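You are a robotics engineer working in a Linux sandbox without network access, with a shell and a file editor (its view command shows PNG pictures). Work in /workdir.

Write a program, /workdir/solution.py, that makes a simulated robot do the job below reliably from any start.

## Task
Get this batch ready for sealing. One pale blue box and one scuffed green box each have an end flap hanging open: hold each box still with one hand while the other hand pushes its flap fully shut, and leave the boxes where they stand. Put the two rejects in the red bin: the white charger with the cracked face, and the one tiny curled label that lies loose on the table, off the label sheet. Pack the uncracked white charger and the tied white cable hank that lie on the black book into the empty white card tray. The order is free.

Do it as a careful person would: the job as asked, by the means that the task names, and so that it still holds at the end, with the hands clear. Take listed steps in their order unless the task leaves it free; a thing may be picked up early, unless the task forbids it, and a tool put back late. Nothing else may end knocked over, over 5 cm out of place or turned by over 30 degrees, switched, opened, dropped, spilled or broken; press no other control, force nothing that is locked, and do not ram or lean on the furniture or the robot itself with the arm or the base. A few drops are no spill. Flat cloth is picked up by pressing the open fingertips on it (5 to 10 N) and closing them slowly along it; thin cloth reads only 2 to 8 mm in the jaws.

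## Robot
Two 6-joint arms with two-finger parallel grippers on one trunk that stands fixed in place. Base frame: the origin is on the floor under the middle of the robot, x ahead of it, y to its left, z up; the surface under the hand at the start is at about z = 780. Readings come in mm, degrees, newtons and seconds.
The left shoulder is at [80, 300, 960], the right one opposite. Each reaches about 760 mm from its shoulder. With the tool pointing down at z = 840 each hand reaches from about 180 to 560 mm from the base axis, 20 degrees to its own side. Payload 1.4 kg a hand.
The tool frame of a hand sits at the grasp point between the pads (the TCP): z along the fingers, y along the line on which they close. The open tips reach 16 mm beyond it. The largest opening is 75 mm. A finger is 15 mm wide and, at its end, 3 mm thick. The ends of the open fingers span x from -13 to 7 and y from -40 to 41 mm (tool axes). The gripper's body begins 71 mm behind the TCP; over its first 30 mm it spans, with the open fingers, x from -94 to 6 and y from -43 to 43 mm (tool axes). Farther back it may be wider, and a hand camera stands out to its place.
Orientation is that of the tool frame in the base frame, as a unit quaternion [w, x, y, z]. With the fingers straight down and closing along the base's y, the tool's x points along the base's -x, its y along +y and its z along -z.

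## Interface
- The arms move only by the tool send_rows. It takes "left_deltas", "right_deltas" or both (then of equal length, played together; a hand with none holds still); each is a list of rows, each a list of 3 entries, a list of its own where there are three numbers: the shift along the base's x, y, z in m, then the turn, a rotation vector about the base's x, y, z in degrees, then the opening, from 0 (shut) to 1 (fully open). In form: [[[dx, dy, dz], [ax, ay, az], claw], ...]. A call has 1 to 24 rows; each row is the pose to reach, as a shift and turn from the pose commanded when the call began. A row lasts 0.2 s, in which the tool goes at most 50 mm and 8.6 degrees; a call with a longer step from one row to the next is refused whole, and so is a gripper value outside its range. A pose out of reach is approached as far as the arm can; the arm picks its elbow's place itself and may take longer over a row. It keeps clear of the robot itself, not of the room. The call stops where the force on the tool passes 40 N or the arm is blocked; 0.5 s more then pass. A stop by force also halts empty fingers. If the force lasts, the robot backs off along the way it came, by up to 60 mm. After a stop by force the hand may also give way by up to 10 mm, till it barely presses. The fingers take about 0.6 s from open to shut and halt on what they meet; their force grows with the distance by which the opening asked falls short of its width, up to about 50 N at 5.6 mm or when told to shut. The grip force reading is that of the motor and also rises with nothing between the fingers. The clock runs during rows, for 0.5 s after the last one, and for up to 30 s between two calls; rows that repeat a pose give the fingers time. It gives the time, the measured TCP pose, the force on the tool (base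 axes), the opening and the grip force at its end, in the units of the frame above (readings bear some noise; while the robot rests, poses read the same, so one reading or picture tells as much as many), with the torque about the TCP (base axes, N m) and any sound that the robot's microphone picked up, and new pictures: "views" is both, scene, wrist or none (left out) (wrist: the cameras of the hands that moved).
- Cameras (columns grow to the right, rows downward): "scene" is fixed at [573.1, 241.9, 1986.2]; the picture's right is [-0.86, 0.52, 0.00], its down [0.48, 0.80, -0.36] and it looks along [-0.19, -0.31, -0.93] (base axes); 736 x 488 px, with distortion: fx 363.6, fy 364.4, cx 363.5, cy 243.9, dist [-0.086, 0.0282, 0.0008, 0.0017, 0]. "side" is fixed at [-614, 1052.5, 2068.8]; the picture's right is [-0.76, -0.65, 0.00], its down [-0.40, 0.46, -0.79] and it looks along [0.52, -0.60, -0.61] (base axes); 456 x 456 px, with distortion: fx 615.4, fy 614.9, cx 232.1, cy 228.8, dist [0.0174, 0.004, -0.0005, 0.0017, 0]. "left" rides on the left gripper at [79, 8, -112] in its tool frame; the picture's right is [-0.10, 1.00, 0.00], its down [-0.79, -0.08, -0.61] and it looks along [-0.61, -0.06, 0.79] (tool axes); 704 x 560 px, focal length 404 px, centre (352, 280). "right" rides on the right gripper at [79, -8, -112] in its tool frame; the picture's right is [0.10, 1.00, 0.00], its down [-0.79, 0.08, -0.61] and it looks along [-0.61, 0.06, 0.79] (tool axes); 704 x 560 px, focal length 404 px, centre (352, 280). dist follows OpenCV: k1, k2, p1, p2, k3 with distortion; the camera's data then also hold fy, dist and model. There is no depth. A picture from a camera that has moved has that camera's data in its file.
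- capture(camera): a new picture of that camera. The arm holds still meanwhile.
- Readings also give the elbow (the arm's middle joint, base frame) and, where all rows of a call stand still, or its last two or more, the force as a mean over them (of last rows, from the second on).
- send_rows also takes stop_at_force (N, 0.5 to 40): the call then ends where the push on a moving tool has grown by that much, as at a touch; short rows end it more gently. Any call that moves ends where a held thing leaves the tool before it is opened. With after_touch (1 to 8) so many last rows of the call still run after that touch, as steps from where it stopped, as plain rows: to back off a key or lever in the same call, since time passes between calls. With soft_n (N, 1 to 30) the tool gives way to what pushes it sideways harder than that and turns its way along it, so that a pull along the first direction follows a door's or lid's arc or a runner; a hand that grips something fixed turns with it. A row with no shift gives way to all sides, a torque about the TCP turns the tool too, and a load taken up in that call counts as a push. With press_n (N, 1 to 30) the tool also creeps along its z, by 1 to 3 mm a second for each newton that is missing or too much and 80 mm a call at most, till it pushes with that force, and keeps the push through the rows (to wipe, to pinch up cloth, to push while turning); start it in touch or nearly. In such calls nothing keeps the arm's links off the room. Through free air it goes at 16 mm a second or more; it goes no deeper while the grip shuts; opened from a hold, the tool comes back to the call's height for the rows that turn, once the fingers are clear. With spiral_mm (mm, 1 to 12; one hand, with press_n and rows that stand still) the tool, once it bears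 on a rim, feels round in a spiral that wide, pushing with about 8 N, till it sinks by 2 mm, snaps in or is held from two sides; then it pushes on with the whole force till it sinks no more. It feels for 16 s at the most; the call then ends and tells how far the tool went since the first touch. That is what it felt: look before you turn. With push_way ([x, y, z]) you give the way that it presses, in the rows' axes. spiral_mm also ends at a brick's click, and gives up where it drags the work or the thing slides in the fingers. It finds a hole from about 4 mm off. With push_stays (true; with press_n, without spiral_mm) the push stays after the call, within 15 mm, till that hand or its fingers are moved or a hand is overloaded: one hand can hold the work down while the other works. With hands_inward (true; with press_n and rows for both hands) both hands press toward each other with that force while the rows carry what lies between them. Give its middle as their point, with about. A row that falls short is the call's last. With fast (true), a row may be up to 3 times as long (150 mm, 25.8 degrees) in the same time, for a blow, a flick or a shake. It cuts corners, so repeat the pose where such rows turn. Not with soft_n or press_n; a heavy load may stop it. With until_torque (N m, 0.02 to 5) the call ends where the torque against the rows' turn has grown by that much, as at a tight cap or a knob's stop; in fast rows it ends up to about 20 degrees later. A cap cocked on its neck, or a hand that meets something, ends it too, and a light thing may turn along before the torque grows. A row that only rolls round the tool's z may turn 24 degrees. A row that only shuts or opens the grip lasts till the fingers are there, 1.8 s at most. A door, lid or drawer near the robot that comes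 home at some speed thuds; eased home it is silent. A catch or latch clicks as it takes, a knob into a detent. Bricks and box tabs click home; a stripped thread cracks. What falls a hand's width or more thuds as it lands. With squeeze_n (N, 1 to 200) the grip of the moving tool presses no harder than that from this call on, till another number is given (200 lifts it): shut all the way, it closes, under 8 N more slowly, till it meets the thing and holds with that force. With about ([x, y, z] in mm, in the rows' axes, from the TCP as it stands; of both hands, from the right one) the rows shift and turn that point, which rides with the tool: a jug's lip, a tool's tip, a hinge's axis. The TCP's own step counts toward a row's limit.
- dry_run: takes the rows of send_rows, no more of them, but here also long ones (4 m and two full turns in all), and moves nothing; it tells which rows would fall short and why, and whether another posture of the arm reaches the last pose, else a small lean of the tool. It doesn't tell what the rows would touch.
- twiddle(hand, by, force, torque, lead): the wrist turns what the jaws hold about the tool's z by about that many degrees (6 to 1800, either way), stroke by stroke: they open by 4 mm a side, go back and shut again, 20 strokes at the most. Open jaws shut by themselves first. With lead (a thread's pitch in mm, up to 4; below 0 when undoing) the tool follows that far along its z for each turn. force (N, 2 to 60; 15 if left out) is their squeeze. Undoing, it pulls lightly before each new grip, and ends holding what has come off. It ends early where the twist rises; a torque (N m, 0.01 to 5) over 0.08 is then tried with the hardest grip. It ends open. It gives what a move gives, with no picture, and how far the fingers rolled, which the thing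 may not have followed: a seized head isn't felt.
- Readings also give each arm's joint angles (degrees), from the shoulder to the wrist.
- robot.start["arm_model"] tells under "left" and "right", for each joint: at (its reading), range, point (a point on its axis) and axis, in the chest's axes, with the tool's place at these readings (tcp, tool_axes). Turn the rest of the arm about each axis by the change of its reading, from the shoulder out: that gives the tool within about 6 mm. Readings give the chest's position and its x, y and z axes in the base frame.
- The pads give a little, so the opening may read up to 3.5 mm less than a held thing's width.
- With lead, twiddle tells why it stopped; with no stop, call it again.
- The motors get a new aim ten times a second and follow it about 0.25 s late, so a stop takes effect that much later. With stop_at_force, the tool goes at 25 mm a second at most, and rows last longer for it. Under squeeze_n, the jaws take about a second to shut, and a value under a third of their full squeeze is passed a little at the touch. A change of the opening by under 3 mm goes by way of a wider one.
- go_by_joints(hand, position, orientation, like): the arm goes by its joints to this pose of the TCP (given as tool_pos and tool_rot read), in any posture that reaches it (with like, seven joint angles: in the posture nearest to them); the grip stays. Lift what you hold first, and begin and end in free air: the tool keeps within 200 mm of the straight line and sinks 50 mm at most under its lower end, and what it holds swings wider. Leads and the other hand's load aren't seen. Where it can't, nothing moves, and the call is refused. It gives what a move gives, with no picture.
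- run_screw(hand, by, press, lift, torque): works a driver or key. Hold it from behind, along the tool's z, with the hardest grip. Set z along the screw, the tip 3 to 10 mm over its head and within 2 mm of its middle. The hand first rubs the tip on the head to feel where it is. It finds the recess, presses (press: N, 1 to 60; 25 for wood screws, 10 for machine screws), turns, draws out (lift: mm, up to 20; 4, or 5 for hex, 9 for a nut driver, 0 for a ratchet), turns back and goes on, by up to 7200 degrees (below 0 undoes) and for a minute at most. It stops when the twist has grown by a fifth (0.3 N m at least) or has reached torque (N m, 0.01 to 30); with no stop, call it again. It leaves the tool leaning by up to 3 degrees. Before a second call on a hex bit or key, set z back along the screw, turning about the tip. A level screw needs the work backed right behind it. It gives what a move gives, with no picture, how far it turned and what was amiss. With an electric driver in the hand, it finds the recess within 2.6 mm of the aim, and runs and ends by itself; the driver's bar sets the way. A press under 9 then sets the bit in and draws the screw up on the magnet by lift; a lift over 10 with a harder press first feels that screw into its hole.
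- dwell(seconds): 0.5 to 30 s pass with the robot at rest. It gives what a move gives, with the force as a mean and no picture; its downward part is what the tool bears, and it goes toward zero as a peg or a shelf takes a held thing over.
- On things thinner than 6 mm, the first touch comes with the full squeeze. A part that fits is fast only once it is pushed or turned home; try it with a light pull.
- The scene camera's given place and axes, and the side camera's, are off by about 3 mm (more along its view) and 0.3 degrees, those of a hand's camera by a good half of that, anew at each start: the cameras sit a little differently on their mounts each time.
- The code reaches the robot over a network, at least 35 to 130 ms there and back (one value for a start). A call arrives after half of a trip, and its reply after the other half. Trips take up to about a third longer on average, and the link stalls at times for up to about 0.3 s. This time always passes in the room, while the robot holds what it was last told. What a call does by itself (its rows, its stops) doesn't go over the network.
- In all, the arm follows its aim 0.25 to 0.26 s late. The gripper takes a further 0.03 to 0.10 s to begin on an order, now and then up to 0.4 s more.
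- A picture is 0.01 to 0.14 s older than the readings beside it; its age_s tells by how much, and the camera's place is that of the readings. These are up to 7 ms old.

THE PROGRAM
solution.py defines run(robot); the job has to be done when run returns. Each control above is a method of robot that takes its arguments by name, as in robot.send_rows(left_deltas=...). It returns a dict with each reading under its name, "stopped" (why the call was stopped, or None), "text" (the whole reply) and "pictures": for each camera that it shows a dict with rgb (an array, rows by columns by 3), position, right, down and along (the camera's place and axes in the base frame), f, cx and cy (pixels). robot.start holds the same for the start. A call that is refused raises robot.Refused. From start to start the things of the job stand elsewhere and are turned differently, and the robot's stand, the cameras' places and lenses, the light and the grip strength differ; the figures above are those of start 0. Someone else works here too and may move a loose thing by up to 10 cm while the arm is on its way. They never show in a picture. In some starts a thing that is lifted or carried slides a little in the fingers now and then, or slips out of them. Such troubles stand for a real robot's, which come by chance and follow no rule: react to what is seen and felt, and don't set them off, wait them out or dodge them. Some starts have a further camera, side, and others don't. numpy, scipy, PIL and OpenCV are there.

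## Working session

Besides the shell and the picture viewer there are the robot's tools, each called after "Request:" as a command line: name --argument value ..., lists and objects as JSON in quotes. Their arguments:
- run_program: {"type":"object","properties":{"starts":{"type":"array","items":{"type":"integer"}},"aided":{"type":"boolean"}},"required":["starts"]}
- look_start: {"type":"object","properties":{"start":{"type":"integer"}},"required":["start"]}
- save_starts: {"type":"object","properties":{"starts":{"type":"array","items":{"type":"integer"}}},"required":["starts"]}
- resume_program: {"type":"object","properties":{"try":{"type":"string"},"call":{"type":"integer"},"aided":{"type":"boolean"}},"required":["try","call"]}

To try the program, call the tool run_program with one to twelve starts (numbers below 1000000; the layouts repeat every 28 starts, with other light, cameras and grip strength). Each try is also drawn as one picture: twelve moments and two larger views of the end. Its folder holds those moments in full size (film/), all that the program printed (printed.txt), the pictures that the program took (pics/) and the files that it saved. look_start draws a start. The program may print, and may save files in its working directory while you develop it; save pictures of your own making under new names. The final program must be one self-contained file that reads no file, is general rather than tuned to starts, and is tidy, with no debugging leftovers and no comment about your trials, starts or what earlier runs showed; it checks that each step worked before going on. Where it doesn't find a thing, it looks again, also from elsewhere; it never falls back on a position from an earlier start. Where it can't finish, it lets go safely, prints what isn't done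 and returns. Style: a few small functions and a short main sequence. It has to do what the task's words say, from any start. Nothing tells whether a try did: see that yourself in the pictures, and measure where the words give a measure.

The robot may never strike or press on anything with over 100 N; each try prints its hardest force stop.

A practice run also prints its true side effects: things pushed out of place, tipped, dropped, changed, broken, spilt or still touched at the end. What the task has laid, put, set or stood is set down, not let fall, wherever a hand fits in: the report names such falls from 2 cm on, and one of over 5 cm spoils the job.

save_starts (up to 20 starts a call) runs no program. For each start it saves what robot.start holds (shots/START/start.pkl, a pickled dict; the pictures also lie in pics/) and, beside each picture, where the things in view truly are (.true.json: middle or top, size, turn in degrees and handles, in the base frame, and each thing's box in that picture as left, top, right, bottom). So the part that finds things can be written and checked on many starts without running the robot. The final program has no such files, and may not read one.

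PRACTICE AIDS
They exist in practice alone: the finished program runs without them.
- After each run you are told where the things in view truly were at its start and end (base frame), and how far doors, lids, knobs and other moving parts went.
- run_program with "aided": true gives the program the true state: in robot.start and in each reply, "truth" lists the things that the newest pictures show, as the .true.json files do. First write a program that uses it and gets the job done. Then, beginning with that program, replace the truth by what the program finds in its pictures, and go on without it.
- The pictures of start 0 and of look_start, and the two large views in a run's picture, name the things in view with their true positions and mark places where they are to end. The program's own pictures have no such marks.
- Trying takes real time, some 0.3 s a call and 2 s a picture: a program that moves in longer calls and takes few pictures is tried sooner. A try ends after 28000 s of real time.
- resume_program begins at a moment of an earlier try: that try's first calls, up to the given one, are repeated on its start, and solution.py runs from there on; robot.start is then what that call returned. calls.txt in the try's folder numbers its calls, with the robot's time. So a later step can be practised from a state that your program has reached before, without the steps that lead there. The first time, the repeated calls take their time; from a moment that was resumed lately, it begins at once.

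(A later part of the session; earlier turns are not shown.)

```bash
cd /workdir; wc src/*.py; cat src/d_plan.py
```

```text
  300  1772 12671 src/a_geo.py
  220  1458 11224 src/b_vis.py
  231  1406 11611 src/c_est.py
  331  2333 16950 src/d_plan.py
  176   881  7773 src/e_arm.py
  210  1230  9756 src/f_find.py
  269  1244 10435 src/g_job.py
 1737 10324 80420 total
# ---------------------------------------------------------------- planning

# A plan holds poses from high above down to the goal, their cost, and the opening to come down with.
Plan = namedtuple('Plan', 'poses cost width')
# A held thing: its name, its origin and axes in the tool frame, and the plan that took it.
Load = namedtuple('Load', 'name origin axes plan')
PAD = np.array([-1., 0., 6.])
HOVER, DROP, HOLDING_FORCE = 8, 12, 11


def corners(load):
    """Points all over a held thing, in the tool frame."""
    points = [grid(*[np.linspace(-h, h, 2 + int(h / 12)) for h in b.half]) @ b.axes.T + b.centre
              for b in SOLIDS.get(load.name, SHAPES[load.name])]
    return np.concatenate(points) @ load.axes.T + load.origin


def hand_balls(width, load=None):
    """The hand, and what it holds, as centres and radii in the tool frame."""
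    fingers = [(x, side * (width / 2 + y), z, 0)
               for z, rear, front, thick in finger_sections((16, 9, 1, -8, -17, -26, -36, -46, -55))
               for x in np.linspace(rear, front, 2 + int((front - rear) / 24))
               for side in (-1, 1) for y in (0, thick)]
    balls = np.concatenate([
        fingers, grid(np.linspace(-91, 2, 7), np.linspace(-1, 1, 7) * (width / 2 + 22), [-62], [6]),
        grid(np.linspace(-87, -2, 6), span(38, 19), (-76, -94), [9]),
        grid([-44], [0], (-115, -145, -175), [34]), grid((5, 25, 45, 65), [0], [-117], [11]),
        [(84, 0, -119, 19)]])
    balls[:, 3] += .03 * (16 - balls[:, 2])
    if load:
        balls = np.r_[balls, np.pad(corners(load), ((0, 0), (0, 1)))]
    return balls[:, :3], balls[:, 3]


def body_balls(hand, pose, balls):
    """The hand's balls at these poses, with those of wrist, forearm and upper arm."""
    _, (shoulder, _), (elbow, _), (neck, _), (wrist, ahead), _ = joint_lines(hand, *pose)
    arm = np.stack([wrist + 75 * ahead, wrist + 35 * ahead, *np.linspace(neck, elbow, 6),
                    *np.linspace(elbow, shoulder, 6)[1:-1]], 1)
    return (np.concatenate([balls[0] @ inverse(pose[1]) + pose[0][:, None], arm], 1),
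            np.r_[balls[1], 42, 42, np.full(6, 51), np.full(4, 35)])


def bulk(arm, pose, balls):
    """An arm's balls as they truly lie, and as the robot's own guard reckons them from the readings."""
    guarded = np.r_[balls[0], [WRIST + (0, 0, 75)]], np.r_[balls[1], 55]
    return body_balls(arm.hand, pose, balls), body_balls(arm.hand, arm.world.reading(arm.hand, pose), guarded)


def swept(arm, poses, width):
    """The bulk of an arm in all these poses, with its berth."""
    both = bulk(arm, tuple(map(np.array, zip(*poses))), hand_balls(width, arm.load))
    return [(centres.reshape(-1, 3), np.tile(radii, len(poses)) + berth)
            for (centres, radii), berth in zip(both, (6, arm.berth))]


def clearance(arm, pose, balls, obstacles, other=None):
    """The room, up to 30 mm, that the arm has at each pose, also from the other arm's bulk."""
    centres, radii = body_balls(arm.hand, pose, balls)
    gaps = np.full(centres.shape[:2], 30.) + radii
    for b in obstacles:
        near = centres[..., 2] < b.centre[2] + abs(b.axes[2]) @ b.half + gaps
        gaps[near] = np.minimum(gaps[near], distance(centres[near], b))
    room = (gaps - radii).min(1)
    for (centres, radii), (points, sizes) in zip(bulk(arm, pose, balls), other) if other else ():
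        for group in (sizes < 36, sizes >= 36):
            gaps, index = cKDTree(points[group]).query(centres, distance_upper_bound=85 + sizes[group].max())
            room = np.minimum(room, (gaps - np.r_[sizes[group], 0][index] - radii).min(1))
    return room


def within_reach(coords):
    """The same arm coordinates, drawn in and pitched up as far as the arm's limits ask."""
    coords = np.array(coords)
    for _ in range(3):
        pitch = np.radians(coords[..., 3])
        level = np.sqrt(np.maximum(496 ** 2 - (coords[..., 2] + NECK * np.cos(pitch)) ** 2, 0))
        coords[..., 1] = np.minimum(coords[..., 1], level + 20 + NECK * np.sin(pitch))
        coords[..., 3] = np.maximum(coords[..., 3], 87 - arm_plane(coords)[2])
    return coords


def stops(top, rim=0):
    """The stops on the way down past a top or a rim: each one's height over the goal, and how far
    it is drawn back toward the wrist. Drawn back, the camera sees the near side of a wide rim."""
    heights = np.r_[max(95, top + 40), top + 15, np.linspace(top + 3, 0, 3 + int(top / 50))]
    backs = np.maximum(heights - max(42, top - 40), 0)
    backs[:2] += rim
    heights[1:3] += rim / 3
    return list(zip(heights, backs))


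def way_in(arm, positions, axes, halts):
    """Poses at these stops over goals. Those that are drawn back keep within the arm's reach."""
    poses = []
    for height, back in halts:
        pose = positions + height * UP - back * axes[..., 2] * (1, 1, 0), axes
        poses.append(arm.posed(within_reach(arm.coords(pose))) if back else pose)
    return poses


def choose(arm, stages, cost, room):
    """The cheapest way through the stages, counting the wrist's turn, limits and tight room.

    stages(index) gives poses, the goal last, and room(index) the clearance, for some candidates.
    """
    def cramped(spare):
        return np.where(spare > 0, 16 * np.exp(-abs(spare) / 6), np.inf)

    index = np.flatnonzero(np.isfinite(cost))
    goals = stages(index)[-1]
    cost[index] += .03 * norm(turn_between(arm.pose[1], goals[1]))
    least = cost[index] + cramped(slack(arm.coords(goals)))
    index, least = index[np.argsort(least)], np.sort(least)
    best, lowest = None, np.inf
    for first in range(0, min(len(index), 6000), 100):
        if least[first] >= lowest:
            break
        batch = index[first:first + 100]
        free, spare = room(batch), np.min([slack(arm.coords(pose)) for pose in stages(batch)], 0)
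        total = np.where(free > 0, cost[batch] + cramped(spare) + 30 * np.exp(-abs(free) / 3), np.inf)
        if total.min() < lowest:
            best, lowest = batch[total.argmin()], total.min()
    if best is None:
        raise Trouble('the %s hand has no way there' % arm.hand)
    return [(positions[0], axes[0]) for positions, axes in stages([best])], lowest


def plan_descent(arm, positions, axes, cost, width, halts, obstacles):
    """The best of these goals to come down to from above."""
    balls = hand_balls(width, arm.load)

    def stages(index):
        return way_in(arm, positions[index], axes[index], halts)

    def room(index):
        return np.min([clearance(arm, pose, balls, obstacles) for pose in stages(index)], 0)

    return Plan(*choose(arm, stages, cost, room), width)


def plan_view(arm, target, twist=0):
    """A pose from which the hand's camera looks down on a point."""
    bearing = azimuth(target - root(arm.hand))
    twists, tilts, aways = grid(span(80, 10), np.arange(0, 51, 5), np.arange(70, 260, 15)).T
    axes = facing(bearing + twists, tilts)
    positions = target - axes[..., 2] * aways[:, None]
    obstacles, eyes = arm.world.obstacles(), positions + axes @ arm.eye[0]
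    cost = .1 * abs(twists - twist) + .15 * abs(tilts - 10) + .05 * abs(aways - 145)
    for margin, price in ((0, 10), (12, 5)):
        cost += price * np.any([hidden(eyes, target + 8 * UP, b._replace(half=b.half + margin)) for b in obstacles], 0)
    tall = [b._replace(half=b.half + 25) for b in obstacles]
    return plan_descent(arm, positions, axes, cost, 75, [(0, 0)], tall).poses[0]


def plan_grasp(arm, name, tilt_wanted):
    """A grasp from above, across the thing's width.

    The label is pinched by the faces of its raised half, or by its edges if it lies face down. So as not
    to rub it down for good, the fingertips stay off the table and the one under that half arrives first.
    """
    world, flat, by_faces = arm.world, 'label' in name, name in ('label', 'label bent over')
    skews, tilts, leans = grid(np.arange(0, 360, 10 if flat else 180), np.arange(-20, 56, 5),
                               span(4 if flat else 16, 4)).T
    axes = facing(world.places[name][2] + skews + 90, tilts, leans)
    middle = world.point(name, (0, -2, 0) if flat else (0, 0, size(name)[2] / 2))
    positions = middle - axes @ (TIP if flat else PAD)
    if by_faces:
        positions += 3 * axes[..., 1] * (axes[..., 1] @ rot('z', world.places[name][2])[:, 1:2])
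    cost = (1 + flat) * (.25 * abs(tilts - tilt_wanted) + .9 * abs(leans))
    cost += .4 * abs(wrap(skews - 90 * by_faces, 180))
    plans = []
    for gap, price in ((20, 0), (12, 5)):
        width = GRIP_WIDTH[name] + gap
        tips = grid((-4, 6), (-width / 2 - 2, width / 2 + 2), [16]) @ inverse(axes) + positions[:, None]
        lift = np.maximum(world.bases[name] + (.58 * size(name)[2] if flat else 3) - tips[..., 2].min(1), 0)
        try:
            plans.append(plan_descent(arm, positions + lift[:, None] * UP, axes, cost + price, width,
                                      stops(size(name)[2]), world.obstacles()))
        except Trouble as trouble:
            failure = trouble
    if not plans:
        raise failure
    return min(plans, key=lambda plan: plan.cost)


def tray_spots(world, name):
    """Headings in the tray's axes, points for the thing's middle, and what each costs."""
    first = not any(world.holds('tray', other) for other in GRIP_WIDTH)
    quarter, skew, along, aside = grid((0, 90, 180, 270), span(12, 6), span(8, 8), span(39, 3)).T
    points = apply(rot('z', quarter), np.c_[along, aside, 0 * aside])
    wall = np.where(quarter % 180, *size('tray')[:2]) - GRIP_WIDTH[name] / 2 - 17
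    cost = .2 * abs(skew) + .1 * abs(along) + first * (.8 * abs(abs(aside) - wall) - .8 * wall)
    return quarter + skew, points, np.where(abs(aside) > 5, cost, np.inf)


def bin_spots():
    """Headings in the bin's axes, points for the gripper's middle, and what each costs."""
    quarter, skew, x, y, drop = grid((0, 90, 180, 270), span(20, 10), span(10, 10), span(60, 15), (0, 14, 34)).T
    return quarter + skew, np.c_[x, y, drop], .1 * abs(skew) + .1 * abs(x) + .03 * abs(y) + 2 * drop


def plan_set_down(arm, container):
    """A pose that sets the held thing on the floor of the tray or the bin.

    The label stays just off the floor, even if it hangs straight down: the floor would fold it round
    a fingertip. The finger on its sticky side should not be the higher one.
    """
    if not arm.load:
        raise Trouble('the %s hand has lost its load' % arm.hand)
    world, load, deep, sticky = arm.world, arm.load, container == 'bin', 'label' in arm.load.name
    headings, points, costs = bin_spots() if deep else tray_spots(world, load.name)
    slants = grid(np.arange(-10, 41, 10), span(16, 16)) if deep else grid(np.arange(0, 56, 5), span(30, 10))
    spot, slant = grid(np.flatnonzero(np.isfinite(costs)), np.arange(len(slants))).astype(int).T
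    axes = facing(world.places[container][2] + headings[spot], *slants[slant].T)
    width = GRIP_WIDTH[load.name] + (20 if sticky else 7)
    held = corners(load)
    middle = (held.min(0) + held.max(0)) / 2
    positions = world.point(container, points[spot]) - axes @ ((-44, 0, -45) if deep else middle)
    tips = grid((-4, 6), (-width / 2 - 3, width / 2 + 3), [17.5])
    lowest = (axes[:, 2] @ np.r_[held, tips].T).min(1)
    positions[:, 2] = TABLE + SUPPORTS[container] + points[spot, 2] - lowest + DROP * sticky
    fall = axes[:, 2] @ middle - lowest - size(load.name)[2] / 2
    cost = costs[spot] + fall * (.5 if deep else 1.2) + (.1 + .4 * sticky) * abs(slants[slant, 1])
    cost += sticky * 200 * np.maximum(-axes[:, 2, 1] * load.axes[1, 1], 0)
    halts = stops(size(container)[2], 0 if deep else 55)
    return plan_descent(arm, positions, axes, cost, width - 6, halts, world.obstacles())._replace(width=width)


def tilt_for(world, hand, container):
    """About the least tilt of the tool with which the hand reaches into a container."""
    tilts = np.arange(0, 51, 5)
    target = world.point(container, (0, 0, 20))
    axes = facing(azimuth(target - root(hand)), tilts)
    short = slack(arm_coords(hand, target - axes @ PAD, axes)) < 25
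    return 0 if container == 'bin' else min(5 * short.sum(), 45)


def flap_track(name, angles):
    """Where, in a box's axes, a fingertip bears on the flap as it stands at these angles."""
    hinge, length, sense = FLAPS[name][:3]
    edge = apply(rot('x', sense * np.asarray(angles)), (0, 0, sense * length))
    return hinge + edge * ((1, 1, .7) if sense > 0 else .76) - 5 * UP * (sense > 0)


def plan_push(arm, name, other=None):
    """A way for the shut fingers to go tip first along the flap's arc, from above to shut."""
    world, balls = arm.world, hand_balls(0)
    inward = rot('z', world.places[name][2])[:, 1]
    twists, tilts, leans, aside = grid(span(90, 10), np.arange(0, 56, 5), span(40, 10), span(15, 15)).T
    axes = facing(azimuth(inward) + twists, tilts, leans)
    fingers = balls[0][balls[1] < 1.3]
    forward = inward @ axes @ fingers.T
    lead = forward[:, fingers[:, 2] > 15].max(1) - forward[:, fingers[:, 2] < -5].max(1)
    offset = aside[:, None] * np.cross(inward, UP) - axes @ TIP - 3 * inward
    track = world.point(name, flap_track(name, np.linspace(HANGING + 18, 0, 9)))
    start = track[0] - 8 * inward
    obstacles = [b for b in world.obstacles() if not any(
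        np.allclose(b.centre, part.centre) for part in world.blocks(name)[1:])]

    def stages(index):
        return (way_in(arm, start + offset[index], axes[index], [(70, 70), (0, 0)])
                + [(point + offset[index], axes[index]) for point in track])

    def room(index):
        poses = stages(index)
        poses = [poses[0], poses[1], poses[6], (poses[-1][0] - 7 * inward, poses[-1][1])]
        return np.min([clearance(arm, pose, balls, obstacles, other) for pose in poses], 0)

    cost = 3 * np.maximum(3 - lead, 0) + .03 * abs(twists) + .08 * abs(leans) + .1 * abs(aside) + .05 * tilts
    return Plan(*choose(arm, stages, cost, room), 0)


def plan_hold(arm, name, other=None):
    """A way to press both fingertips on a box's top, clear of the other arm.

    It presses less where the joints would give so far that the arm counts as blocked.
    """
    (half_x, half_y, top), balls, obstacles = size(name), hand_balls(24), arm.world.obstacles()
    headings, tilts, x, y = grid(np.arange(0, 360, 15), np.arange(0, 51, 5), span(half_x - 24, 17),
                                 span(half_y - 24, 14)).T
    axes = facing(headings, tilts)
    positions = arm.world.point(name, np.c_[x, y, np.full(len(x), top)]) - axes @ (5, 0, 16)
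    give = positions[:, 2] - pressing(arm.hand, (positions, axes), HOLDING_FORCE)[0][:, 2]
    forces = HOLDING_FORCE * 70 / np.maximum(give, 70)

    def stages(index):
        touch = positions[index], axes[index]
        beyond = pressing(arm.hand, touch, forces[index, None])
        return way_in(arm, *touch, [(HOVER + 65, 65), (HOVER, 0)]) + [beyond]

    def room(index):
        return np.min([clearance(arm, pose, balls, blocks, other)
                       for pose, blocks in zip(stages(index), (obstacles, obstacles, []))], 0)

    cost = .1 * tilts + .1 * abs(x) + .03 * abs(y) + HOLDING_FORCE - forces
    return Plan(*choose(arm, stages, cost, room), 24)


def plan_route(arm, goal, width):
    """The lowest way over everything from the present pose to a goal, in steps of one row."""
    hand, balls, obstacles = arm.hand, hand_balls(width, arm.load), arm.world.obstacles()
    other = swept(arm.other, [arm.other.pose], arm.other.width)
    ends = np.array([arm.coords(arm.pose), arm.coords(goal)])
    cramped = min(clearance(arm, arm.posed(ends[:1]), balls, obstacles, other)[0], 0)
    best, widest = None, -np.inf
    for radius, level in itertools.product((np.inf, 260), (0, 40, 80, 130, 190)):
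        over = ends.copy()
        over[:, 1] = np.minimum(ends[:, 1], radius)
        over[:, 2] = np.maximum(ends[:, 2], max(ends[:, 2].min() + level, min(ends[:, 2].max(), 150)))
        turns = [ends[0], *within_reach(over), ends[1]]
        coords = np.concatenate([rows_between(hand, a, b) for a, b in zip(turns, turns[1:])] + [ends[1:]])
        positions, axes = arm.posed(coords)
        wanted = np.minimum(norm(positions - arm.pose[0]) / 4 + cramped, norm(positions - goal[0]) / 4)
        room = (clearance(arm, (positions, axes), balls, obstacles, other) - np.minimum(wanted - 4, 22)).min()
        room = min(room, slack(coords).min() - min(slack(ends).min(), 4) + 3)
        if room > widest:
            best, widest = (positions, axes), room
        if room > 0:
            break
    if widest < -12:
        raise Trouble('the %s hand finds no free way' % hand)
    return best


def rows_between(hand, a, b):
    positions, axes = arm_pose(hand, np.linspace(a, b, 41))
    steps = max(norm(np.diff(positions, axis=0)).max() / 32, norm(turn_between(axes[:-1], axes[1:])).max() / 6.5)
    return np.linspace(a, b, int(np.ceil(40 * steps - 1e-6)) + 1)[1:]
```

```bash
cd /workdir; cat src/g_job.py
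```

```text
# ---------------------------------------------------------------- the jobs

def follow(plan, before, after):
    """A plan carried along with its thing from one place to another."""
    spin = rot('z', after[2] - before[2])
    return plan._replace(poses=[(spin @ (position - (*before[:2], 0)) + (*after[:2], 0), spin @ axes)
                                for position, axes in plan.poses])


def approach(arm, name, planner):
    """Goes over a thing and looks, anew if it has moved; gives a plan that fits its place."""
    places = arm.world.places
    for _ in range(4):
        before, plan = places[name], planner()
        arm.travel(plan.poses[0], plan.width)
        if not sight(arm, name):
            search(arm, name)
        elif apart(before, places[name]) < 9:
            return follow(plan, before, places[name])
    raise Trouble('the %s does not show at one place' % name)


def close_in(arm, name, plan):
    """Comes down to just over a thing and aims once more."""
    before = arm.world.places[name]
    arm.way_down = plan.poses[:2]
    arm.move(plan.poses[:2], 10)
    arm.settle(plan.poses[1], 4)
    if not sight(arm, name, close=True) or apart(before, arm.world.places[name]) > 9:
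        raise Trouble('the %s is no longer where it was' % name)
    return follow(plan, before, arm.world.places[name])


def lower(arm, plan):
    """Comes down the last part of a plan till the hand is held up; gives the height still to go."""
    arm.way_down = plan.poses
    for pose in plan.poses[2:]:
        if arm.creep(pose, -UP, 28, stop_at_force=22) > 6:
            break
    return arm.pose[0][2] - plan.poses[-1][0][2]


def taken(arm, name, plan):
    """The thing as it sits in the shut jaws, squared and centred by them."""
    position, axes = arm.pose
    origin, own = (arm.world.point(name) - position) @ axes, axes.T @ rot('z', arm.world.places[name][2])
    across_jaws = own[:, abs(own[1]).argmax()]
    square = turn(np.degrees(np.cross(across_jaws, (0, np.sign(across_jaws[1]), 0))))
    middle = own[:, 2] * size(name)[2] / 2
    return Load(name, (origin + middle) * (1, 0, 1) - square @ middle, square @ own, plan)


def pinch(arm, pose):
    """Shuts the fingers on the label at just the right height: gently, unless it has stuck to the table."""
    arm.settle(pose, (2.5, 2.5, 1.3))
    if abs(arm.pose[0][2] - pose[0][2]) > 2.5:
        raise Trouble('the fingertips do not come to the height of the label')
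    arm.grip(0, 200 if arm.world.stuck else 2)


def pick_up(arm, name, container):
    world = arm.world
    plan = approach(arm, name, lambda: plan_grasp(arm, name, tilt_for(world, arm.hand, container)))
    plan = close_in(arm, name, plan)
    if lower(arm, plan) > 6:
        raise Trouble('the fingers met something over the %s' % name)
    if 'label' in name:
        pinch(arm, plan.poses[-1])
    else:
        arm.grip(0)
    if not -13 < arm.width - GRIP_WIDTH[name] < 9:
        arm.grip(plan.width)
        world.lose(name, world.places[name])
        raise Trouble('the jaws did not close on the %s' % name)
    arm.load = taken(arm, name, plan)
    place = world.places.pop(name)
    arm.leave()
    if stayed_behind(world, arm.look(), name, place):
        arm.load, world.stuck = None, True
        raise Trouble('the %s stayed behind' % name)


def wipe_off(arm, load):
    """A label may cling to a fingertip: the jaws shut and open again just over the ground till it is off."""
    (position, axes), width = arm.pose, arm.opening
    for _ in range(6):
        arm.go((position + 40 * UP, axes), 6)
        if not clings(arm.capture(), arm.width):
            return
        arm.go((position - DROP * UP, axes), 2.5)
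        arm.grip(0)
        arm.grip(width)
    arm.grip(0)
    arm.load = load
    del arm.world.places[load.name]
    raise Trouble('the label clings to a finger')


def let_go(arm, width):
    (position, axes), load = arm.pose, arm.load
    arm.load = None
    arm.grip(width)
    arm.world.put(load.name, (*(position + axes @ load.origin)[:2], azimuth(axes @ load.axes[:, 0])))


def set_down(arm, container):
    plan = approach(arm, container, lambda: plan_set_down(arm, container))
    plan = close_in(arm, container, plan)
    if lower(arm, plan) > 13:
        search(arm, container)
        raise Trouble('the hand met something over the %s' % container)
    load = arm.load
    let_go(arm, plan.width)
    if 'label' in load.name:
        wipe_off(arm, load)
    arm.leave()


def check_inside(arm, name, container):
    """Looks for a thing in its container, from where the hand is and then from a better place."""
    world = arm.world
    if not lies_there(world, arm.look(), name, container):
        arm.travel(plan_view(arm, world.point(name)), 75)
        if not lies_there(world, arm.look(), name, container):
            world.lose(name, world.places[name])
            raise Trouble('the %s does not show in the %s' % (name, container))


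def put_back(arm):
    """Sets what a hand still holds down where it was taken."""
    plan = arm.load.plan
    arm.travel(plan.poses[0])
    arm.move(plan.poses[:2], 10)
    lower(arm, plan)
    let_go(arm, plan.width)
    arm.leave()


def carry(arm, thing, container):
    world = arm.world
    if arm.load and arm.load.name not in FORMS[thing]:
        put_back(arm)
    if container not in world.places:
        search(arm, container)
    known = [arm.load.name] if arm.load else [form for form in FORMS[thing] if form in world.places]
    name = known[0] if known else search(arm, *FORMS[thing])
    if not world.holds(container, name):
        if not arm.load:
            pick_up(arm, name, container)
        set_down(arm, container)
    check_inside(arm, name, container)


def room_for(arm, plan):
    return swept(arm, plan.poses[:2] + plan.poses[2::4], plan.width)


def roles(arms, name):
    """The arm that pushes a flap, and the room that it leaves to the one that holds the box."""
    options = []
    for pusher, hold_first in itertools.product(arms, (False, True)):
        holder = pusher.other
        with suppress(Trouble):
            spared = room_for(holder, plan_hold(holder, name)) if hold_first else None
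            push = plan_push(pusher, name, spared)
            hold = plan_hold(holder, name, room_for(pusher, push))
            options.append((push.cost + hold.cost, pusher, room_for(holder, hold)))
    if not options:
        raise Trouble('the two hands do not fit at the %s' % name)
    return min(options, key=lambda option: option[0])[1:]


def hold_down(arm, name, other):
    """Presses on a box's top and keeps the push."""
    _, (position, axes), beyond = close_in(arm, name, approach(arm, name, lambda: plan_hold(arm, name, other))).poses
    touch = position - HOVER * UP, axes
    arm.press(touch, beyond)
    if abs(arm.pose[0][2] - touch[0][2]) > 8 or arm.reply[arm.hand + '_ft_force'][2] < 5 or not arm.preload:
        raise Trouble('the %s hand does not bear on the %s' % (arm.hand, name))


def push_home(arm, name, plan):
    """Pushes a flap along its arc till the box holds the fingers up, and draws back."""
    inward = rot('z', arm.world.places[name][2])[:, 1]
    for part in np.array_split(range(2, len(plan.poses)), 5):
        if not arm.other.preload:
            raise Trouble('the %s is no longer held' % name)
        arm.move([plan.poses[i] for i in part], 5)
    position, axes = plan.poses[-1]
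    short = arm.creep((position + 6 * inward, axes), inward, 25)
    arm.settle((position - 15 * inward + 5 * UP, axes), 9)
    arm.leave()
    if short > 10:
        raise Trouble('the flap of the %s did not go home' % name)


def shut_flap(arms, name):
    world = arms[0].world
    if name not in world.places:
        search(arms[0], name)
    park(*arms)
    pusher, spared = roles(arms, name)
    holder = pusher.other
    plan = approach(pusher, name, lambda: plan_push(pusher, name, spared))
    before = world.places[name]
    hold_down(holder, name, room_for(pusher, plan))
    if apart(before, world.places[name]) > 9:
        raise Trouble('the %s has moved' % name)
    push_home(pusher, name, close_in(pusher, name, follow(plan, before, world.places[name])))
    world.flaps[name] = 0
    world.forget(world.slot[name], .95)
    shut = shows_shut(world, pusher.look(), name)
    holder.leave()
    if not shut:
        world.flaps[name] = HANGING
        raise Trouble('the flap of the %s does not show shut' % name)


def attempt(arms, job, *arguments):
    """Tries a job a few times, and ends with empty hands; tells what went wrong, if it failed."""
    for _ in range(4):
        try:
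            return job(*arguments)
        except (Trouble, arms[0].robot.Refused) as trouble:
            reason = trouble
        for arm in sorted(arms, key=lambda arm: arm.preload is not None):
            with suppress(Trouble):
                arm.leave()
        if isinstance(reason, Missing):
            break
    for arm in arms:
        if arm.load:
            with suppress(Trouble):
                put_back(arm)
    return reason


def get_to_know(robot, left, right):
    """Clears the view, finds the things and learns the arms' errors."""
    world = left.world
    for arm in (left, right):
        arm.rise(95)
    park(left, right)
    picture = overview(robot, world)
    first = survey(left)
    for name in ('charger', 'hank') * ('book' in world.places):
        find(world, first, name, around(world.places['book'], 130))
    find(world, picture, 'cracked charger', TABLE_AREA)
    park(left)
    survey(right)


def run(robot):
    world = World()
    arms = left, right = Arm(robot, world, 'left'), Arm(robot, world, 'right')
    left.other, right.other = right, left
    get_to_know(robot, left, right)
    jobs = {'bin the label': (carry, right, 'label', 'bin'),
            'bin the cracked charger': (carry, right, 'cracked charger', 'bin'),
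            'pack the charger': (carry, left, 'charger', 'tray'),
            'pack the hank': (carry, left, 'hank', 'tray'),
            'shut the blue box': (shut_flap, arms, 'blue box'),
            'shut the green box': (shut_flap, arms, 'green box')}
    undone = dict.fromkeys(jobs, 'not begun')
    for _ in range(2):
        undone = {task: reason for task in undone if (reason := attempt(arms, *jobs[task]))}
    park(left, right)
    for task, reason in undone.items():
        print('Not done: %s, since %s.' % (task, reason))
```

```bash
cd /workdir; cat src/e_arm.py
```

```text
# ---------------------------------------------------------------- moving

class Arm:
    """One arm with its camera. It is given true poses and sends the rows that lead there."""

    def __init__(self, robot, world, hand):
        self.robot, self.world, self.hand = robot, world, hand
        self.other, self.load, self.opening, self.zero = None, None, 75, np.zeros(3)
        self.way_down, self.preload, self.berth = [], None, 2
        self.note(robot.start)
        picture, (position, axes) = Picture(robot.start['pictures'][hand]), self.reading
        self.eye = (picture.position - position) @ axes, axes.T @ picture.axes
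        self.seen_from = self.reading

    def note(self, reply):
        w, x, y, z = reply[self.hand + '_tool_rot']
        self.reading = np.array(reply[self.hand + '_tool_pos']), Rotation.from_quat([x, y, z, w]).as_matrix()
        self.width, self.reply = reply[self.hand + '_width'], reply

    @property
    def pose(self):
        return self.world.true_pose(self.hand, self.reading)

    def coords(self, pose):
        return arm_coords(self.hand, *self.world.reading(self.hand, pose))

    def posed(self, coords):
        return self.world.true_pose(self.hand, arm_pose(self.hand, coords))

    def send(self, poses, step=45, **options):
        """Goes through poses in rows no longer than step; tells why it was stopped, if it was.

        A stop ends the pressing of both arms.
        """
        path = [self.reading]
        for pose in poses:
            (position, axes), goal = path[-1], self.world.reading(self.hand, pose)
            shift, spin = goal[0] - position, turn_between(axes, goal[1])
            count = int(max(norm(shift) / step, norm(spin) / 8)) + 1
            path += [(position + shift * k / count, turn(spin * k / count) @ axes) for k in range(1, count + 1)]
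        for first in range(0, len(path) - 1, 24):
            position, axes = path[first]
            rows = [[((p - position) / 1000).tolist(), turn_between(axes, a).tolist(), self.opening / 75]
                    for p, a in path[first + 1:first + 25]]
            reply = self.robot.send_rows(**{self.hand + '_deltas': rows}, **options)
            self.note(reply)
            self.other.note(reply)
            self.check_load()
            if 'the other arm' in reply['text']:
                self.berth = self.other.berth = min(self.berth + 4, 18)
            if reply['stopped'] or 'out of reach' in reply['text']:
                self.preload = self.other.preload = None
                return reply['stopped'] or 'out of reach'
        return None

    def check_load(self):
        if self.load and (self.width < GRIP_WIDTH[self.load.name] - 13 or 'left the tool' in self.reply['text']):
            name, self.load = self.load.name, None
            self.world.lose(name, self.pose[0])
            raise Trouble('the %s slipped from the fingers' % name)

    def move(self, poses, step=45):
        """Goes through free air; tells whether the arm reached all the poses."""
        stopped = self.send(poses, step)
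        if stopped and stopped != 'out of reach':
            raise Trouble('the %s hand was stopped: %s' % (self.hand, stopped))
        return not stopped

    def settle(self, pose, tolerance):
        """Works off what friction and sag leave between the hand and a pose in free air.

        The tolerance is one number, or one for each axis.
        """
        for _ in range(6):
            near = norm((self.pose[0] - pose[0]) / tolerance) < 1
            if near and norm(turn_between(self.pose[1], pose[1])) < np.max(tolerance) or not self.move([pose], 20):
                break
        if norm(self.pose[0] - pose[0]) > 20:
            raise Trouble('the %s hand does not get there' % self.hand)

    def go(self, pose, tolerance):
        """Goes slowly to a pose in free air."""
        self.move([pose], 8)
        self.settle(pose, tolerance)

    def creep(self, pose, way, give, **options):
        """Goes on to a pose along a way till the hand lags by give; tells how far it stays short.

        Once the hand bears on something, it only pushes straight on.
        """
        lag, limit = 0, np.inf
        for _ in range(5):
            short = way @ (pose[0] - self.pose[0])
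            step = np.clip(short, 0, limit)
            position, axes = self.pose if lag > 7 else (pose[0] - short * way, pose[1])
            stopped = self.send([(position + step * way, axes)], 4.5, **options)
            miss = pose[0] - self.pose[0]
            lag, limit = lag + step - short + way @ miss + 15 * bool(stopped), 8
            if lag > give or (way @ miss < 1.8 and (lag > 7 or norm(np.cross(way, miss)) < 1.8)):
                break
        return way @ miss

    def travel(self, goal, opening=None):
        """Goes over everything to a pose. An empty hand takes the given opening on the way."""
        self.leave()
        if opening is not None and not self.load:
            self.opening = opening
        for _ in range(3):
            if self.move(zip(*plan_route(self, goal, max(self.width, self.opening)))):
                return self.settle(goal, 6)
        if norm(self.pose[0] - goal[0]) > 20:
            raise Trouble('the %s hand does not get there' % self.hand)

    def press(self, touch, beyond):
        """Bears on what it touches in one pose by asking for one beyond it, till it leaves."""
        self.preload = touch[0] - beyond[0], touch[1] @ inverse(beyond[1])
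        self.move([touch, beyond, beyond], 5)

    def leave(self):
        """Eases off and goes back up the way that the hand came down, stop by stop."""
        if self.preload:
            (shift, spin), self.preload = self.preload, None
            self.move([(self.pose[0] + shift, spin @ self.pose[1])], 6)
        while self.way_down:
            *self.way_down, pose = self.way_down
            if pose[0][2] > self.pose[0][2] + 12:
                self.go(pose, 6)

    def grip(self, opening, squeeze=200):
        self.opening = opening
        self.send([self.pose], squeeze_n=squeeze)

    def rise(self, height):
        position, axes = self.pose
        self.move([self.posed(within_reach(self.coords((position + height * UP, axes))))], 15)

    def park(self):
        goal = self.posed((80 * SIDE[self.hand], 270, 190, 10, 0, 0))
        if norm(goal[0] - self.pose[0]) > 30:
            self.travel(goal)

    def capture(self):
        """A picture in the tool frame."""
        picture = Picture(self.robot.capture(camera=self.hand)['pictures'][self.hand])
        picture.position, picture.axes = self.eye
        picture.tones -= self.zero
        return picture

    def frame(self, picture, reading):
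        """Sets a picture into the room, the hand blanked out; gives its camera's pose for any error."""
        def aim(error):
            position, axes = corrected(self.hand, reading, error)
            return position + axes @ self.eye[0], axes @ self.eye[1]

        picture.position, picture.axes = self.eye
        for hull in hand_hulls(self.width):
            picture.blank(hull, 4)
        if self.load:
            picture.blank(corners(self.load), 14)
        self.world.arm_moved(self.hand, self.seen_from, reading)
        self.seen_from = reading
        picture.position, picture.axes = aim(self.world.state[self.world.slot[self.hand]])
        return aim

    def look(self):
        """A new picture, after learning from the landmarks in it."""
        picture = self.capture()
        self.world.observe(picture, self.hand, self.frame(picture, self.reading))
        return picture


def park(*arms):
    """Takes the arms out to their sides, whichever can go first."""
    for arm in arms * 2:
        with suppress(Trouble):
            arm.park()
```

```bash
cd /workdir; cat src/a_geo.py
```

```text
"""Shuts two box flaps, bins two rejects and packs a tray.

Lengths are in mm and angles in degrees. A pose is a pair (position, rotation matrix); a
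thing's place is (x, y, yaw). Things are found by matching block models to the pictures, and
the same matches correct the arms' readings, so all plans are made in true poses.
"""
import copy
import itertools
from collections import namedtuple
from contextlib import suppress
from functools import partial

import cv2
import numpy as np
from scipy.ndimage import gaussian_filter
from scipy.spatial import cKDTree
from scipy.spatial.transform import Rotation

TABLE = 780.
UP = np.array([0., 0., 1.])
SIDE = {'left': 1, 'right': -1}


class Trouble(Exception):
    """A step did not work; its job may be tried again."""


class Missing(Trouble):
    """A thing shows nowhere."""


# ---------------------------------------------------------------- geometry

def rot(axes, *angles):
    """Rotation matrices for turns about successive, moving axes."""
    angles = np.stack(np.broadcast_arrays(*angles), -1).astype(float)
    matrices = Rotation.from_euler(axes.upper(), angles.reshape(-1, len(axes)), degrees=True)
    return matrices.as_matrix().reshape(angles.shape[:-1] + (3, 3))


def turn(vector):
    return Rotation.from_rotvec(vector, degrees=True).as_matrix()


def inverse(axes):
    return np.swapaxes(axes, -1, -2)


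def turn_between(a, b):
    return Rotation.from_matrix(b @ inverse(a)).as_rotvec(degrees=True)


def apply(matrices, vectors):
    return (matrices @ np.asarray(vectors, float)[..., None])[..., 0]


def wrap(angle, period=360):
    return (angle + period / 2) % period - period / 2


def norm(vectors):
    return np.linalg.norm(vectors, axis=-1)


def grid(*axes):
    return np.stack(np.meshgrid(*axes, indexing='ij'), -1).reshape(-1, len(axes)).astype(float)


def span(limit, step):
    count = int(limit / step + 1e-6)
    return np.arange(-count, count + 1) * float(step)


def azimuth(vector):
    return np.degrees(np.arctan2(vector[..., 1], vector[..., 0]))


# ---------------------------------------------------------------- the things, as blocks

# Tones are (brightness, blueness, redness). A colour gives weights under which it stands out
# by about 1, its tone beside the table's, and how far that tone may stray.
WHITE = (.9, 1.5, 0), (.6, .21, -.05), (1.1, .2, .2)
BLACK = (-.5, 3.2, 0), (-.5, .23, -.06), (.7, .2, .2)
BLUE = (.25, 1.25, -1.9), (.6, .35, -.2), (1.5, .25, .15)
GREEN = (.2, -1.3, -1.5), (.3, -.42, -.26), (1.5, .35, .2)
RED = (0, 0, 1.3), (-.3, -.2, .8), (1.5, .5, .5)

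Block = namedtuple('Block', 'centre half axes colour dip rounding', defaults=[0, .01])
Flap = namedtuple('Flap', 'hinge length sense colour tab')


def block(x, y, z, colour=None, hinge=(0, 0, 0), angle=0):
    """A block over the given ranges (one number: from -n to n), turned about a hinge along x."""
    low, high = np.array([(-r, r) if np.isscalar(r) else r for r in (x, y, z)], float).T
    axes = rot('x', angle)
    return Block(hinge + axes @ ((low + high) / 2), (high - low) / 2, axes, colour)


def placed(blocks, place, base=TABLE):
    axes = rot('z', place[2])
    return [b._replace(centre=axes @ b.centre + (*place[:2], base), axes=axes @ b.axes) for b in blocks]


def strand(a, b):
    return placed([block(norm(b - a) / 2, 2, (2, 14), WHITE)], (*(a + b) / 2, azimuth(b - a)), 0)[0]


def folded_label(angle, height, curl=64):
    """The label's two halves, printed side up at angle 0, with their fold at this height."""
    return [block(6, y, 0, WHITE, (0, 0, height), angle - rise) for y, rise in (((0, 9), 0), ((-9, 0), curl))]


CHARGER = block(22.8, 25.7, (.2, 25.8), WHITE)._replace(rounding=5)
PINS = block(10.5, 44, (12, 14))
ON_EDGE = block(12.8, 24.3, (.2, 48.5), WHITE)._replace(rounding=5)
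BIN_WALLS = [block(72, (-114, 110), (0, 4)), block(74, (104, 114), (0, 125)), block(72, (-114, -110), (0, 65)),
             *[block(x, (-115, 110), (0, 125)) for x in ((-74, -70), (70, 74))],
             *[block(x, (-117, -112), (0, 125)) for x in ((-74, -58), (58, 74))]]
SHAPES = {
    'blue box': [block(41.5, 66.5, (0, 61), BLUE)],
    'green box': [block(58.5, 75.5, (1.5, 35), GREEN), block(58.5, (-44.5, -4.5), (35, 35), WHITE)],
    'blue stack': [block(89, 67, (0, 122), BLUE)],
    'green stack': [block(58.5, 75.5, (0, 72), GREEN)],
    'book': [block(74.4, 105.2, (1.5, 12.6), BLACK)],
    'sheet': [block(70, 98.5, (0, .4), WHITE)],
    'tray': [block(54.5, 61, (0, 27), WHITE)],
    'bin': [block(73, 115, (0, 125), RED)._replace(dip=60)],
    **dict.fromkeys(('charger', 'cracked charger'), [CHARGER]),
    **dict.fromkeys(('charger on edge', 'cracked charger on edge'), [ON_EDGE]),
    'hank': [strand(side * a, side * b) for side in grid((-1, 1), (-1, 1))
             for a, b in (((6, 6), (9.7, 25)), ((9.7, 25), (2.5, 42)))],
    'label': folded_label(0, 0),
    'label bent over': folded_label(0, 0, 125),
    'label face down': folded_label(212, 4.8),
}
FLAPS = {'blue box': Flap((0, -66.5, 0), 60, 1, WHITE, 13),
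         'green box': Flap((0, -75.5, 34.5), 33.7, -1, GREEN, 0)}
HANGING = 50.
# Things that do not look the same after half a turn.
ONE_WAY = (*FLAPS, 'label', 'label bent over')
# The things to carry: as they lie at first, and as they may lie after a fall.
FORMS = {'charger': ('charger', 'charger on edge'), 'hank': ('hank',),
         'cracked charger': ('cracked charger', 'cracked charger on edge'),
         'label': ('label', 'label bent over', 'label face down')}
REJECTS = FORMS['cracked charger'] + FORMS['label']
GRIP_WIDTH = {'charger': 46, 'cracked charger': 46, 'charger on edge': 26, 'cracked charger on edge': 26,
              'hank': 18, **dict.fromkeys(FORMS['label'], 12)}
SUPPORTS = {'book': 13, 'tray': 2, 'bin': 4}
# What the hands keep clear of, where that differs from what the cameras see.
SOLIDS = {
    'blue stack': [block(99, 77, (0, 125))],
    'green stack': [block(67, 84, (0, 76))],
    'book': [block(75, 105, (-20, 8))],
    'tray': [block(x, 67, (-20, 27)) for x in ((-60, -52), (52, 60))]
            + [block(60, y, (-20, 27)) for y in ((-67, -59), (59, 67))],
    'bin': [wall._replace(half=wall.half + (3, 3, 0)) for wall in BIN_WALLS[1:]],
    **dict.fromkeys(('charger', 'cracked charger'), [CHARGER, PINS]),
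    **dict.fromkeys(('charger on edge', 'cracked charger on edge'), [ON_EDGE, block(1, 44, (12, 34))]),
    'hank': [block(11, 43, (1, 15))],
    'sheet': [],
}
ROOM = [block(2000, 2000, (0, TABLE - 5)), block((-100, 180), 430, (TABLE, 900))]


def shape(name, flap_angle=HANGING):
    if name not in FLAPS or flap_angle < 1:
        return SHAPES[name]
    hinge, length, sense, colour, tab = FLAPS[name]
    half, hung = SHAPES[name][0].half[0] - 1.5, (colour, hinge, sense * flap_angle)
    flap = [block(half, .3, sorted((0, sense * length)), *hung)]
    return SHAPES[name] + flap + [block(half - 2, (0, tab), (length, length), *hung)] * (tab > 0)


def size(name):
    """Half width, half length and height of a thing."""
    return np.max([abs(b.centre) + abs(b.axes) @ b.half for b in SHAPES[name]], 0)


def distance(points, b):
    """Signed distance of points from a block."""
    over = abs((points - b.centre) @ b.axes) - b.half
    return norm(np.maximum(over, 0)) + np.minimum(over.max(-1), 0)


def edges(b, spacing):
    """Short pieces of a block's edges: middle, half of the piece, and the two faces' normals."""
    pieces = []
    for k, s, t in itertools.product(range(3), (-1, 1), (-1, 1)):
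        along, one, two = np.roll(np.eye(3), -k, 0) * [[1], [s], [t]]
        count = int(np.ceil(2 * b.half[k] / spacing)) if b.half[k] > 2 else 0
        for i in range(count):
            middle = (one + two + along * ((2 * i + 1) / count - 1)) * b.half
            middle[2] -= b.dip * ((k, s, t) == (0, -1, 1))
            pieces.append((middle, along * b.half / count, one, two))
    return np.array(pieces).transpose(1, 0, 2)


def hidden(points, eye, b):
    """Whether a block lies between the eye and each point."""
    start = (eye - b.centre) @ b.axes
    ray = (points - eye) @ b.axes + 1e-9
    cuts = (np.array([-1, 1])[:, None, None] * np.maximum(b.half - 1, .01) - start) / ray
    enter, leave = cuts.min(0).max(-1), cuts.max(0).min(-1)
    return (enter < leave) & (enter < .99) & (leave > 0)


# ---------------------------------------------------------------- the arms

DOWN = np.diag([-1., 1., -1.])
WRIST = np.array([-44.2, 0., -166.1])
TIP = np.array([2., 0., 16.])
UPPER_ARM, FOREARM, NECK = 264., 252.2, 74.
# How the joints give, in N mm a degree, from the shoulder out.
STIFFNESS = (1400, 1400, 1400, 210, 175, 175)


def root(hand):
    return np.array([60., 300. * SIDE[hand], 960.])


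def facing(heading, tilt=0, lean=0):
    """The tool's axes when it points down, is tilted toward a heading and leans along its jaws."""
    return rot('zxy', heading, lean, -np.asarray(tilt)) @ DOWN


def arm_coords(hand, position, axes):
    """The wrist's bearing, radius and height, then its pitch, yaw and roll."""
    wrist = position + axes @ WRIST - root(hand)
    bearing = azimuth(wrist)
    angles = Rotation.from_matrix(rot('z', -bearing) @ axes @ DOWN).as_euler('YXZ', degrees=True)
    return np.concatenate([np.stack([bearing, norm(wrist[..., :2]), wrist[..., 2]], -1),
                           angles * (-1, 1, 1)], -1)


def arm_pose(hand, coords):
    bearing, radius, height, pitch, yaw, roll = np.asarray(coords, float).T
    axes = rot('z', bearing) @ rot('yxz', -pitch, yaw, roll) @ DOWN
    wrist = apply(rot('z', bearing), np.stack([radius, 0 * radius, height], -1))
    return root(hand) + wrist - axes @ WRIST, axes


def arm_plane(coords):
    """Distance from shoulder to neck, and the slopes of upper arm and forearm from upright."""
    pitch = np.radians(coords[..., 3])
    out, up = coords[..., 1] - 20 - NECK * np.sin(pitch), coords[..., 2] + NECK * np.cos(pitch)
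    reach = np.hypot(out, up)
    bend = np.arccos(np.clip((reach ** 2 - UPPER_ARM ** 2 - FOREARM ** 2) / (2 * UPPER_ARM * FOREARM), -1, 1))
    upper = np.arctan2(out, up) - np.arctan2(FOREARM * np.sin(bend), UPPER_ARM + FOREARM * np.cos(bend))
    return reach, np.degrees(upper), np.degrees(upper + bend)


def slack(coords):
    """How far, in degrees or mm, the arm stays from its nearest limit."""
    reach, upper, fore = arm_plane(coords)
    return np.min([512 - reach, 150 - (fore - upper), 87 - abs(166.2 - coords[..., 3] - fore),
                   85 - abs(coords[..., 4]), 116 - abs(coords[..., 5]), 110 - abs(coords[..., 0])], 0)


def joint_lines(hand, position, axes):
    """A point on each joint's axis, and that axis, from the shoulder out."""
    coords = arm_coords(hand, position, axes)
    plane = rot('z', coords[..., 0])
    neck = plane @ rot('y', -coords[..., 3])
    shoulder, wrist = root(hand) + 20 * plane[..., 0], position + axes @ WRIST
    elbow = shoulder + UPPER_ARM * (plane @ rot('y', arm_plane(coords)[1]))[..., 2]
    return [(root(hand), UP), (shoulder, plane[..., 1]), (elbow, plane[..., 1]),
            (wrist + NECK * neck[..., 2], plane[..., 1]), (wrist, neck[..., 0]), (wrist, axes[..., 2])]


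def swung(pose, lines):
    """A pose after turns about lines, each a point and a rotation vector, from the shoulder out."""
    position, axes = pose
    for point, vector in reversed(lines):
        spin = turn(vector)
        position, axes = point + apply(spin, position - point), spin @ axes
    return position, axes


def pressing(hand, pose, force):
    """The pose to ask for so that the soft joints press the fingertips straight down in this one."""
    tip = pose[0] + pose[1] @ TIP
    return swung(pose, [(point, axis * (np.cross(tip - point, -force * UP) * axis).sum(-1, keepdims=True) / stiffness)
                        for (point, axis), stiffness in zip(joint_lines(hand, *pose), STIFFNESS)])


def finger_sections(depths):
    """Rear edge, front edge and thickness of a finger at these depths along the tool's z."""
    return zip(depths, np.interp(depths, (-55, -25, 0, 16), (-95, -44, -18, -4)),
               np.full(len(depths), 6.), np.interp(depths, (-55, -25, -3, 16), (26, 15.5, 6.5, 3.3)))


def hand_hulls(width):
    """Corners of the convex parts of the hand that its own camera sees."""
    fingers = [np.array([(x, side * (width / 2 + y), z) for z, *xs, thick in finger_sections(depths)
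                         for x in xs for y in (0, thick)])
               for depths in ((17, -10), (-10, -55)) for side in (-1, 1)]
    return fingers + [grid((-95, 6), (-width / 2 - 26, width / 2 + 26), (-55, -70)),
                      grid((-95, 7), (-46, 46), (-62, -100))]
```

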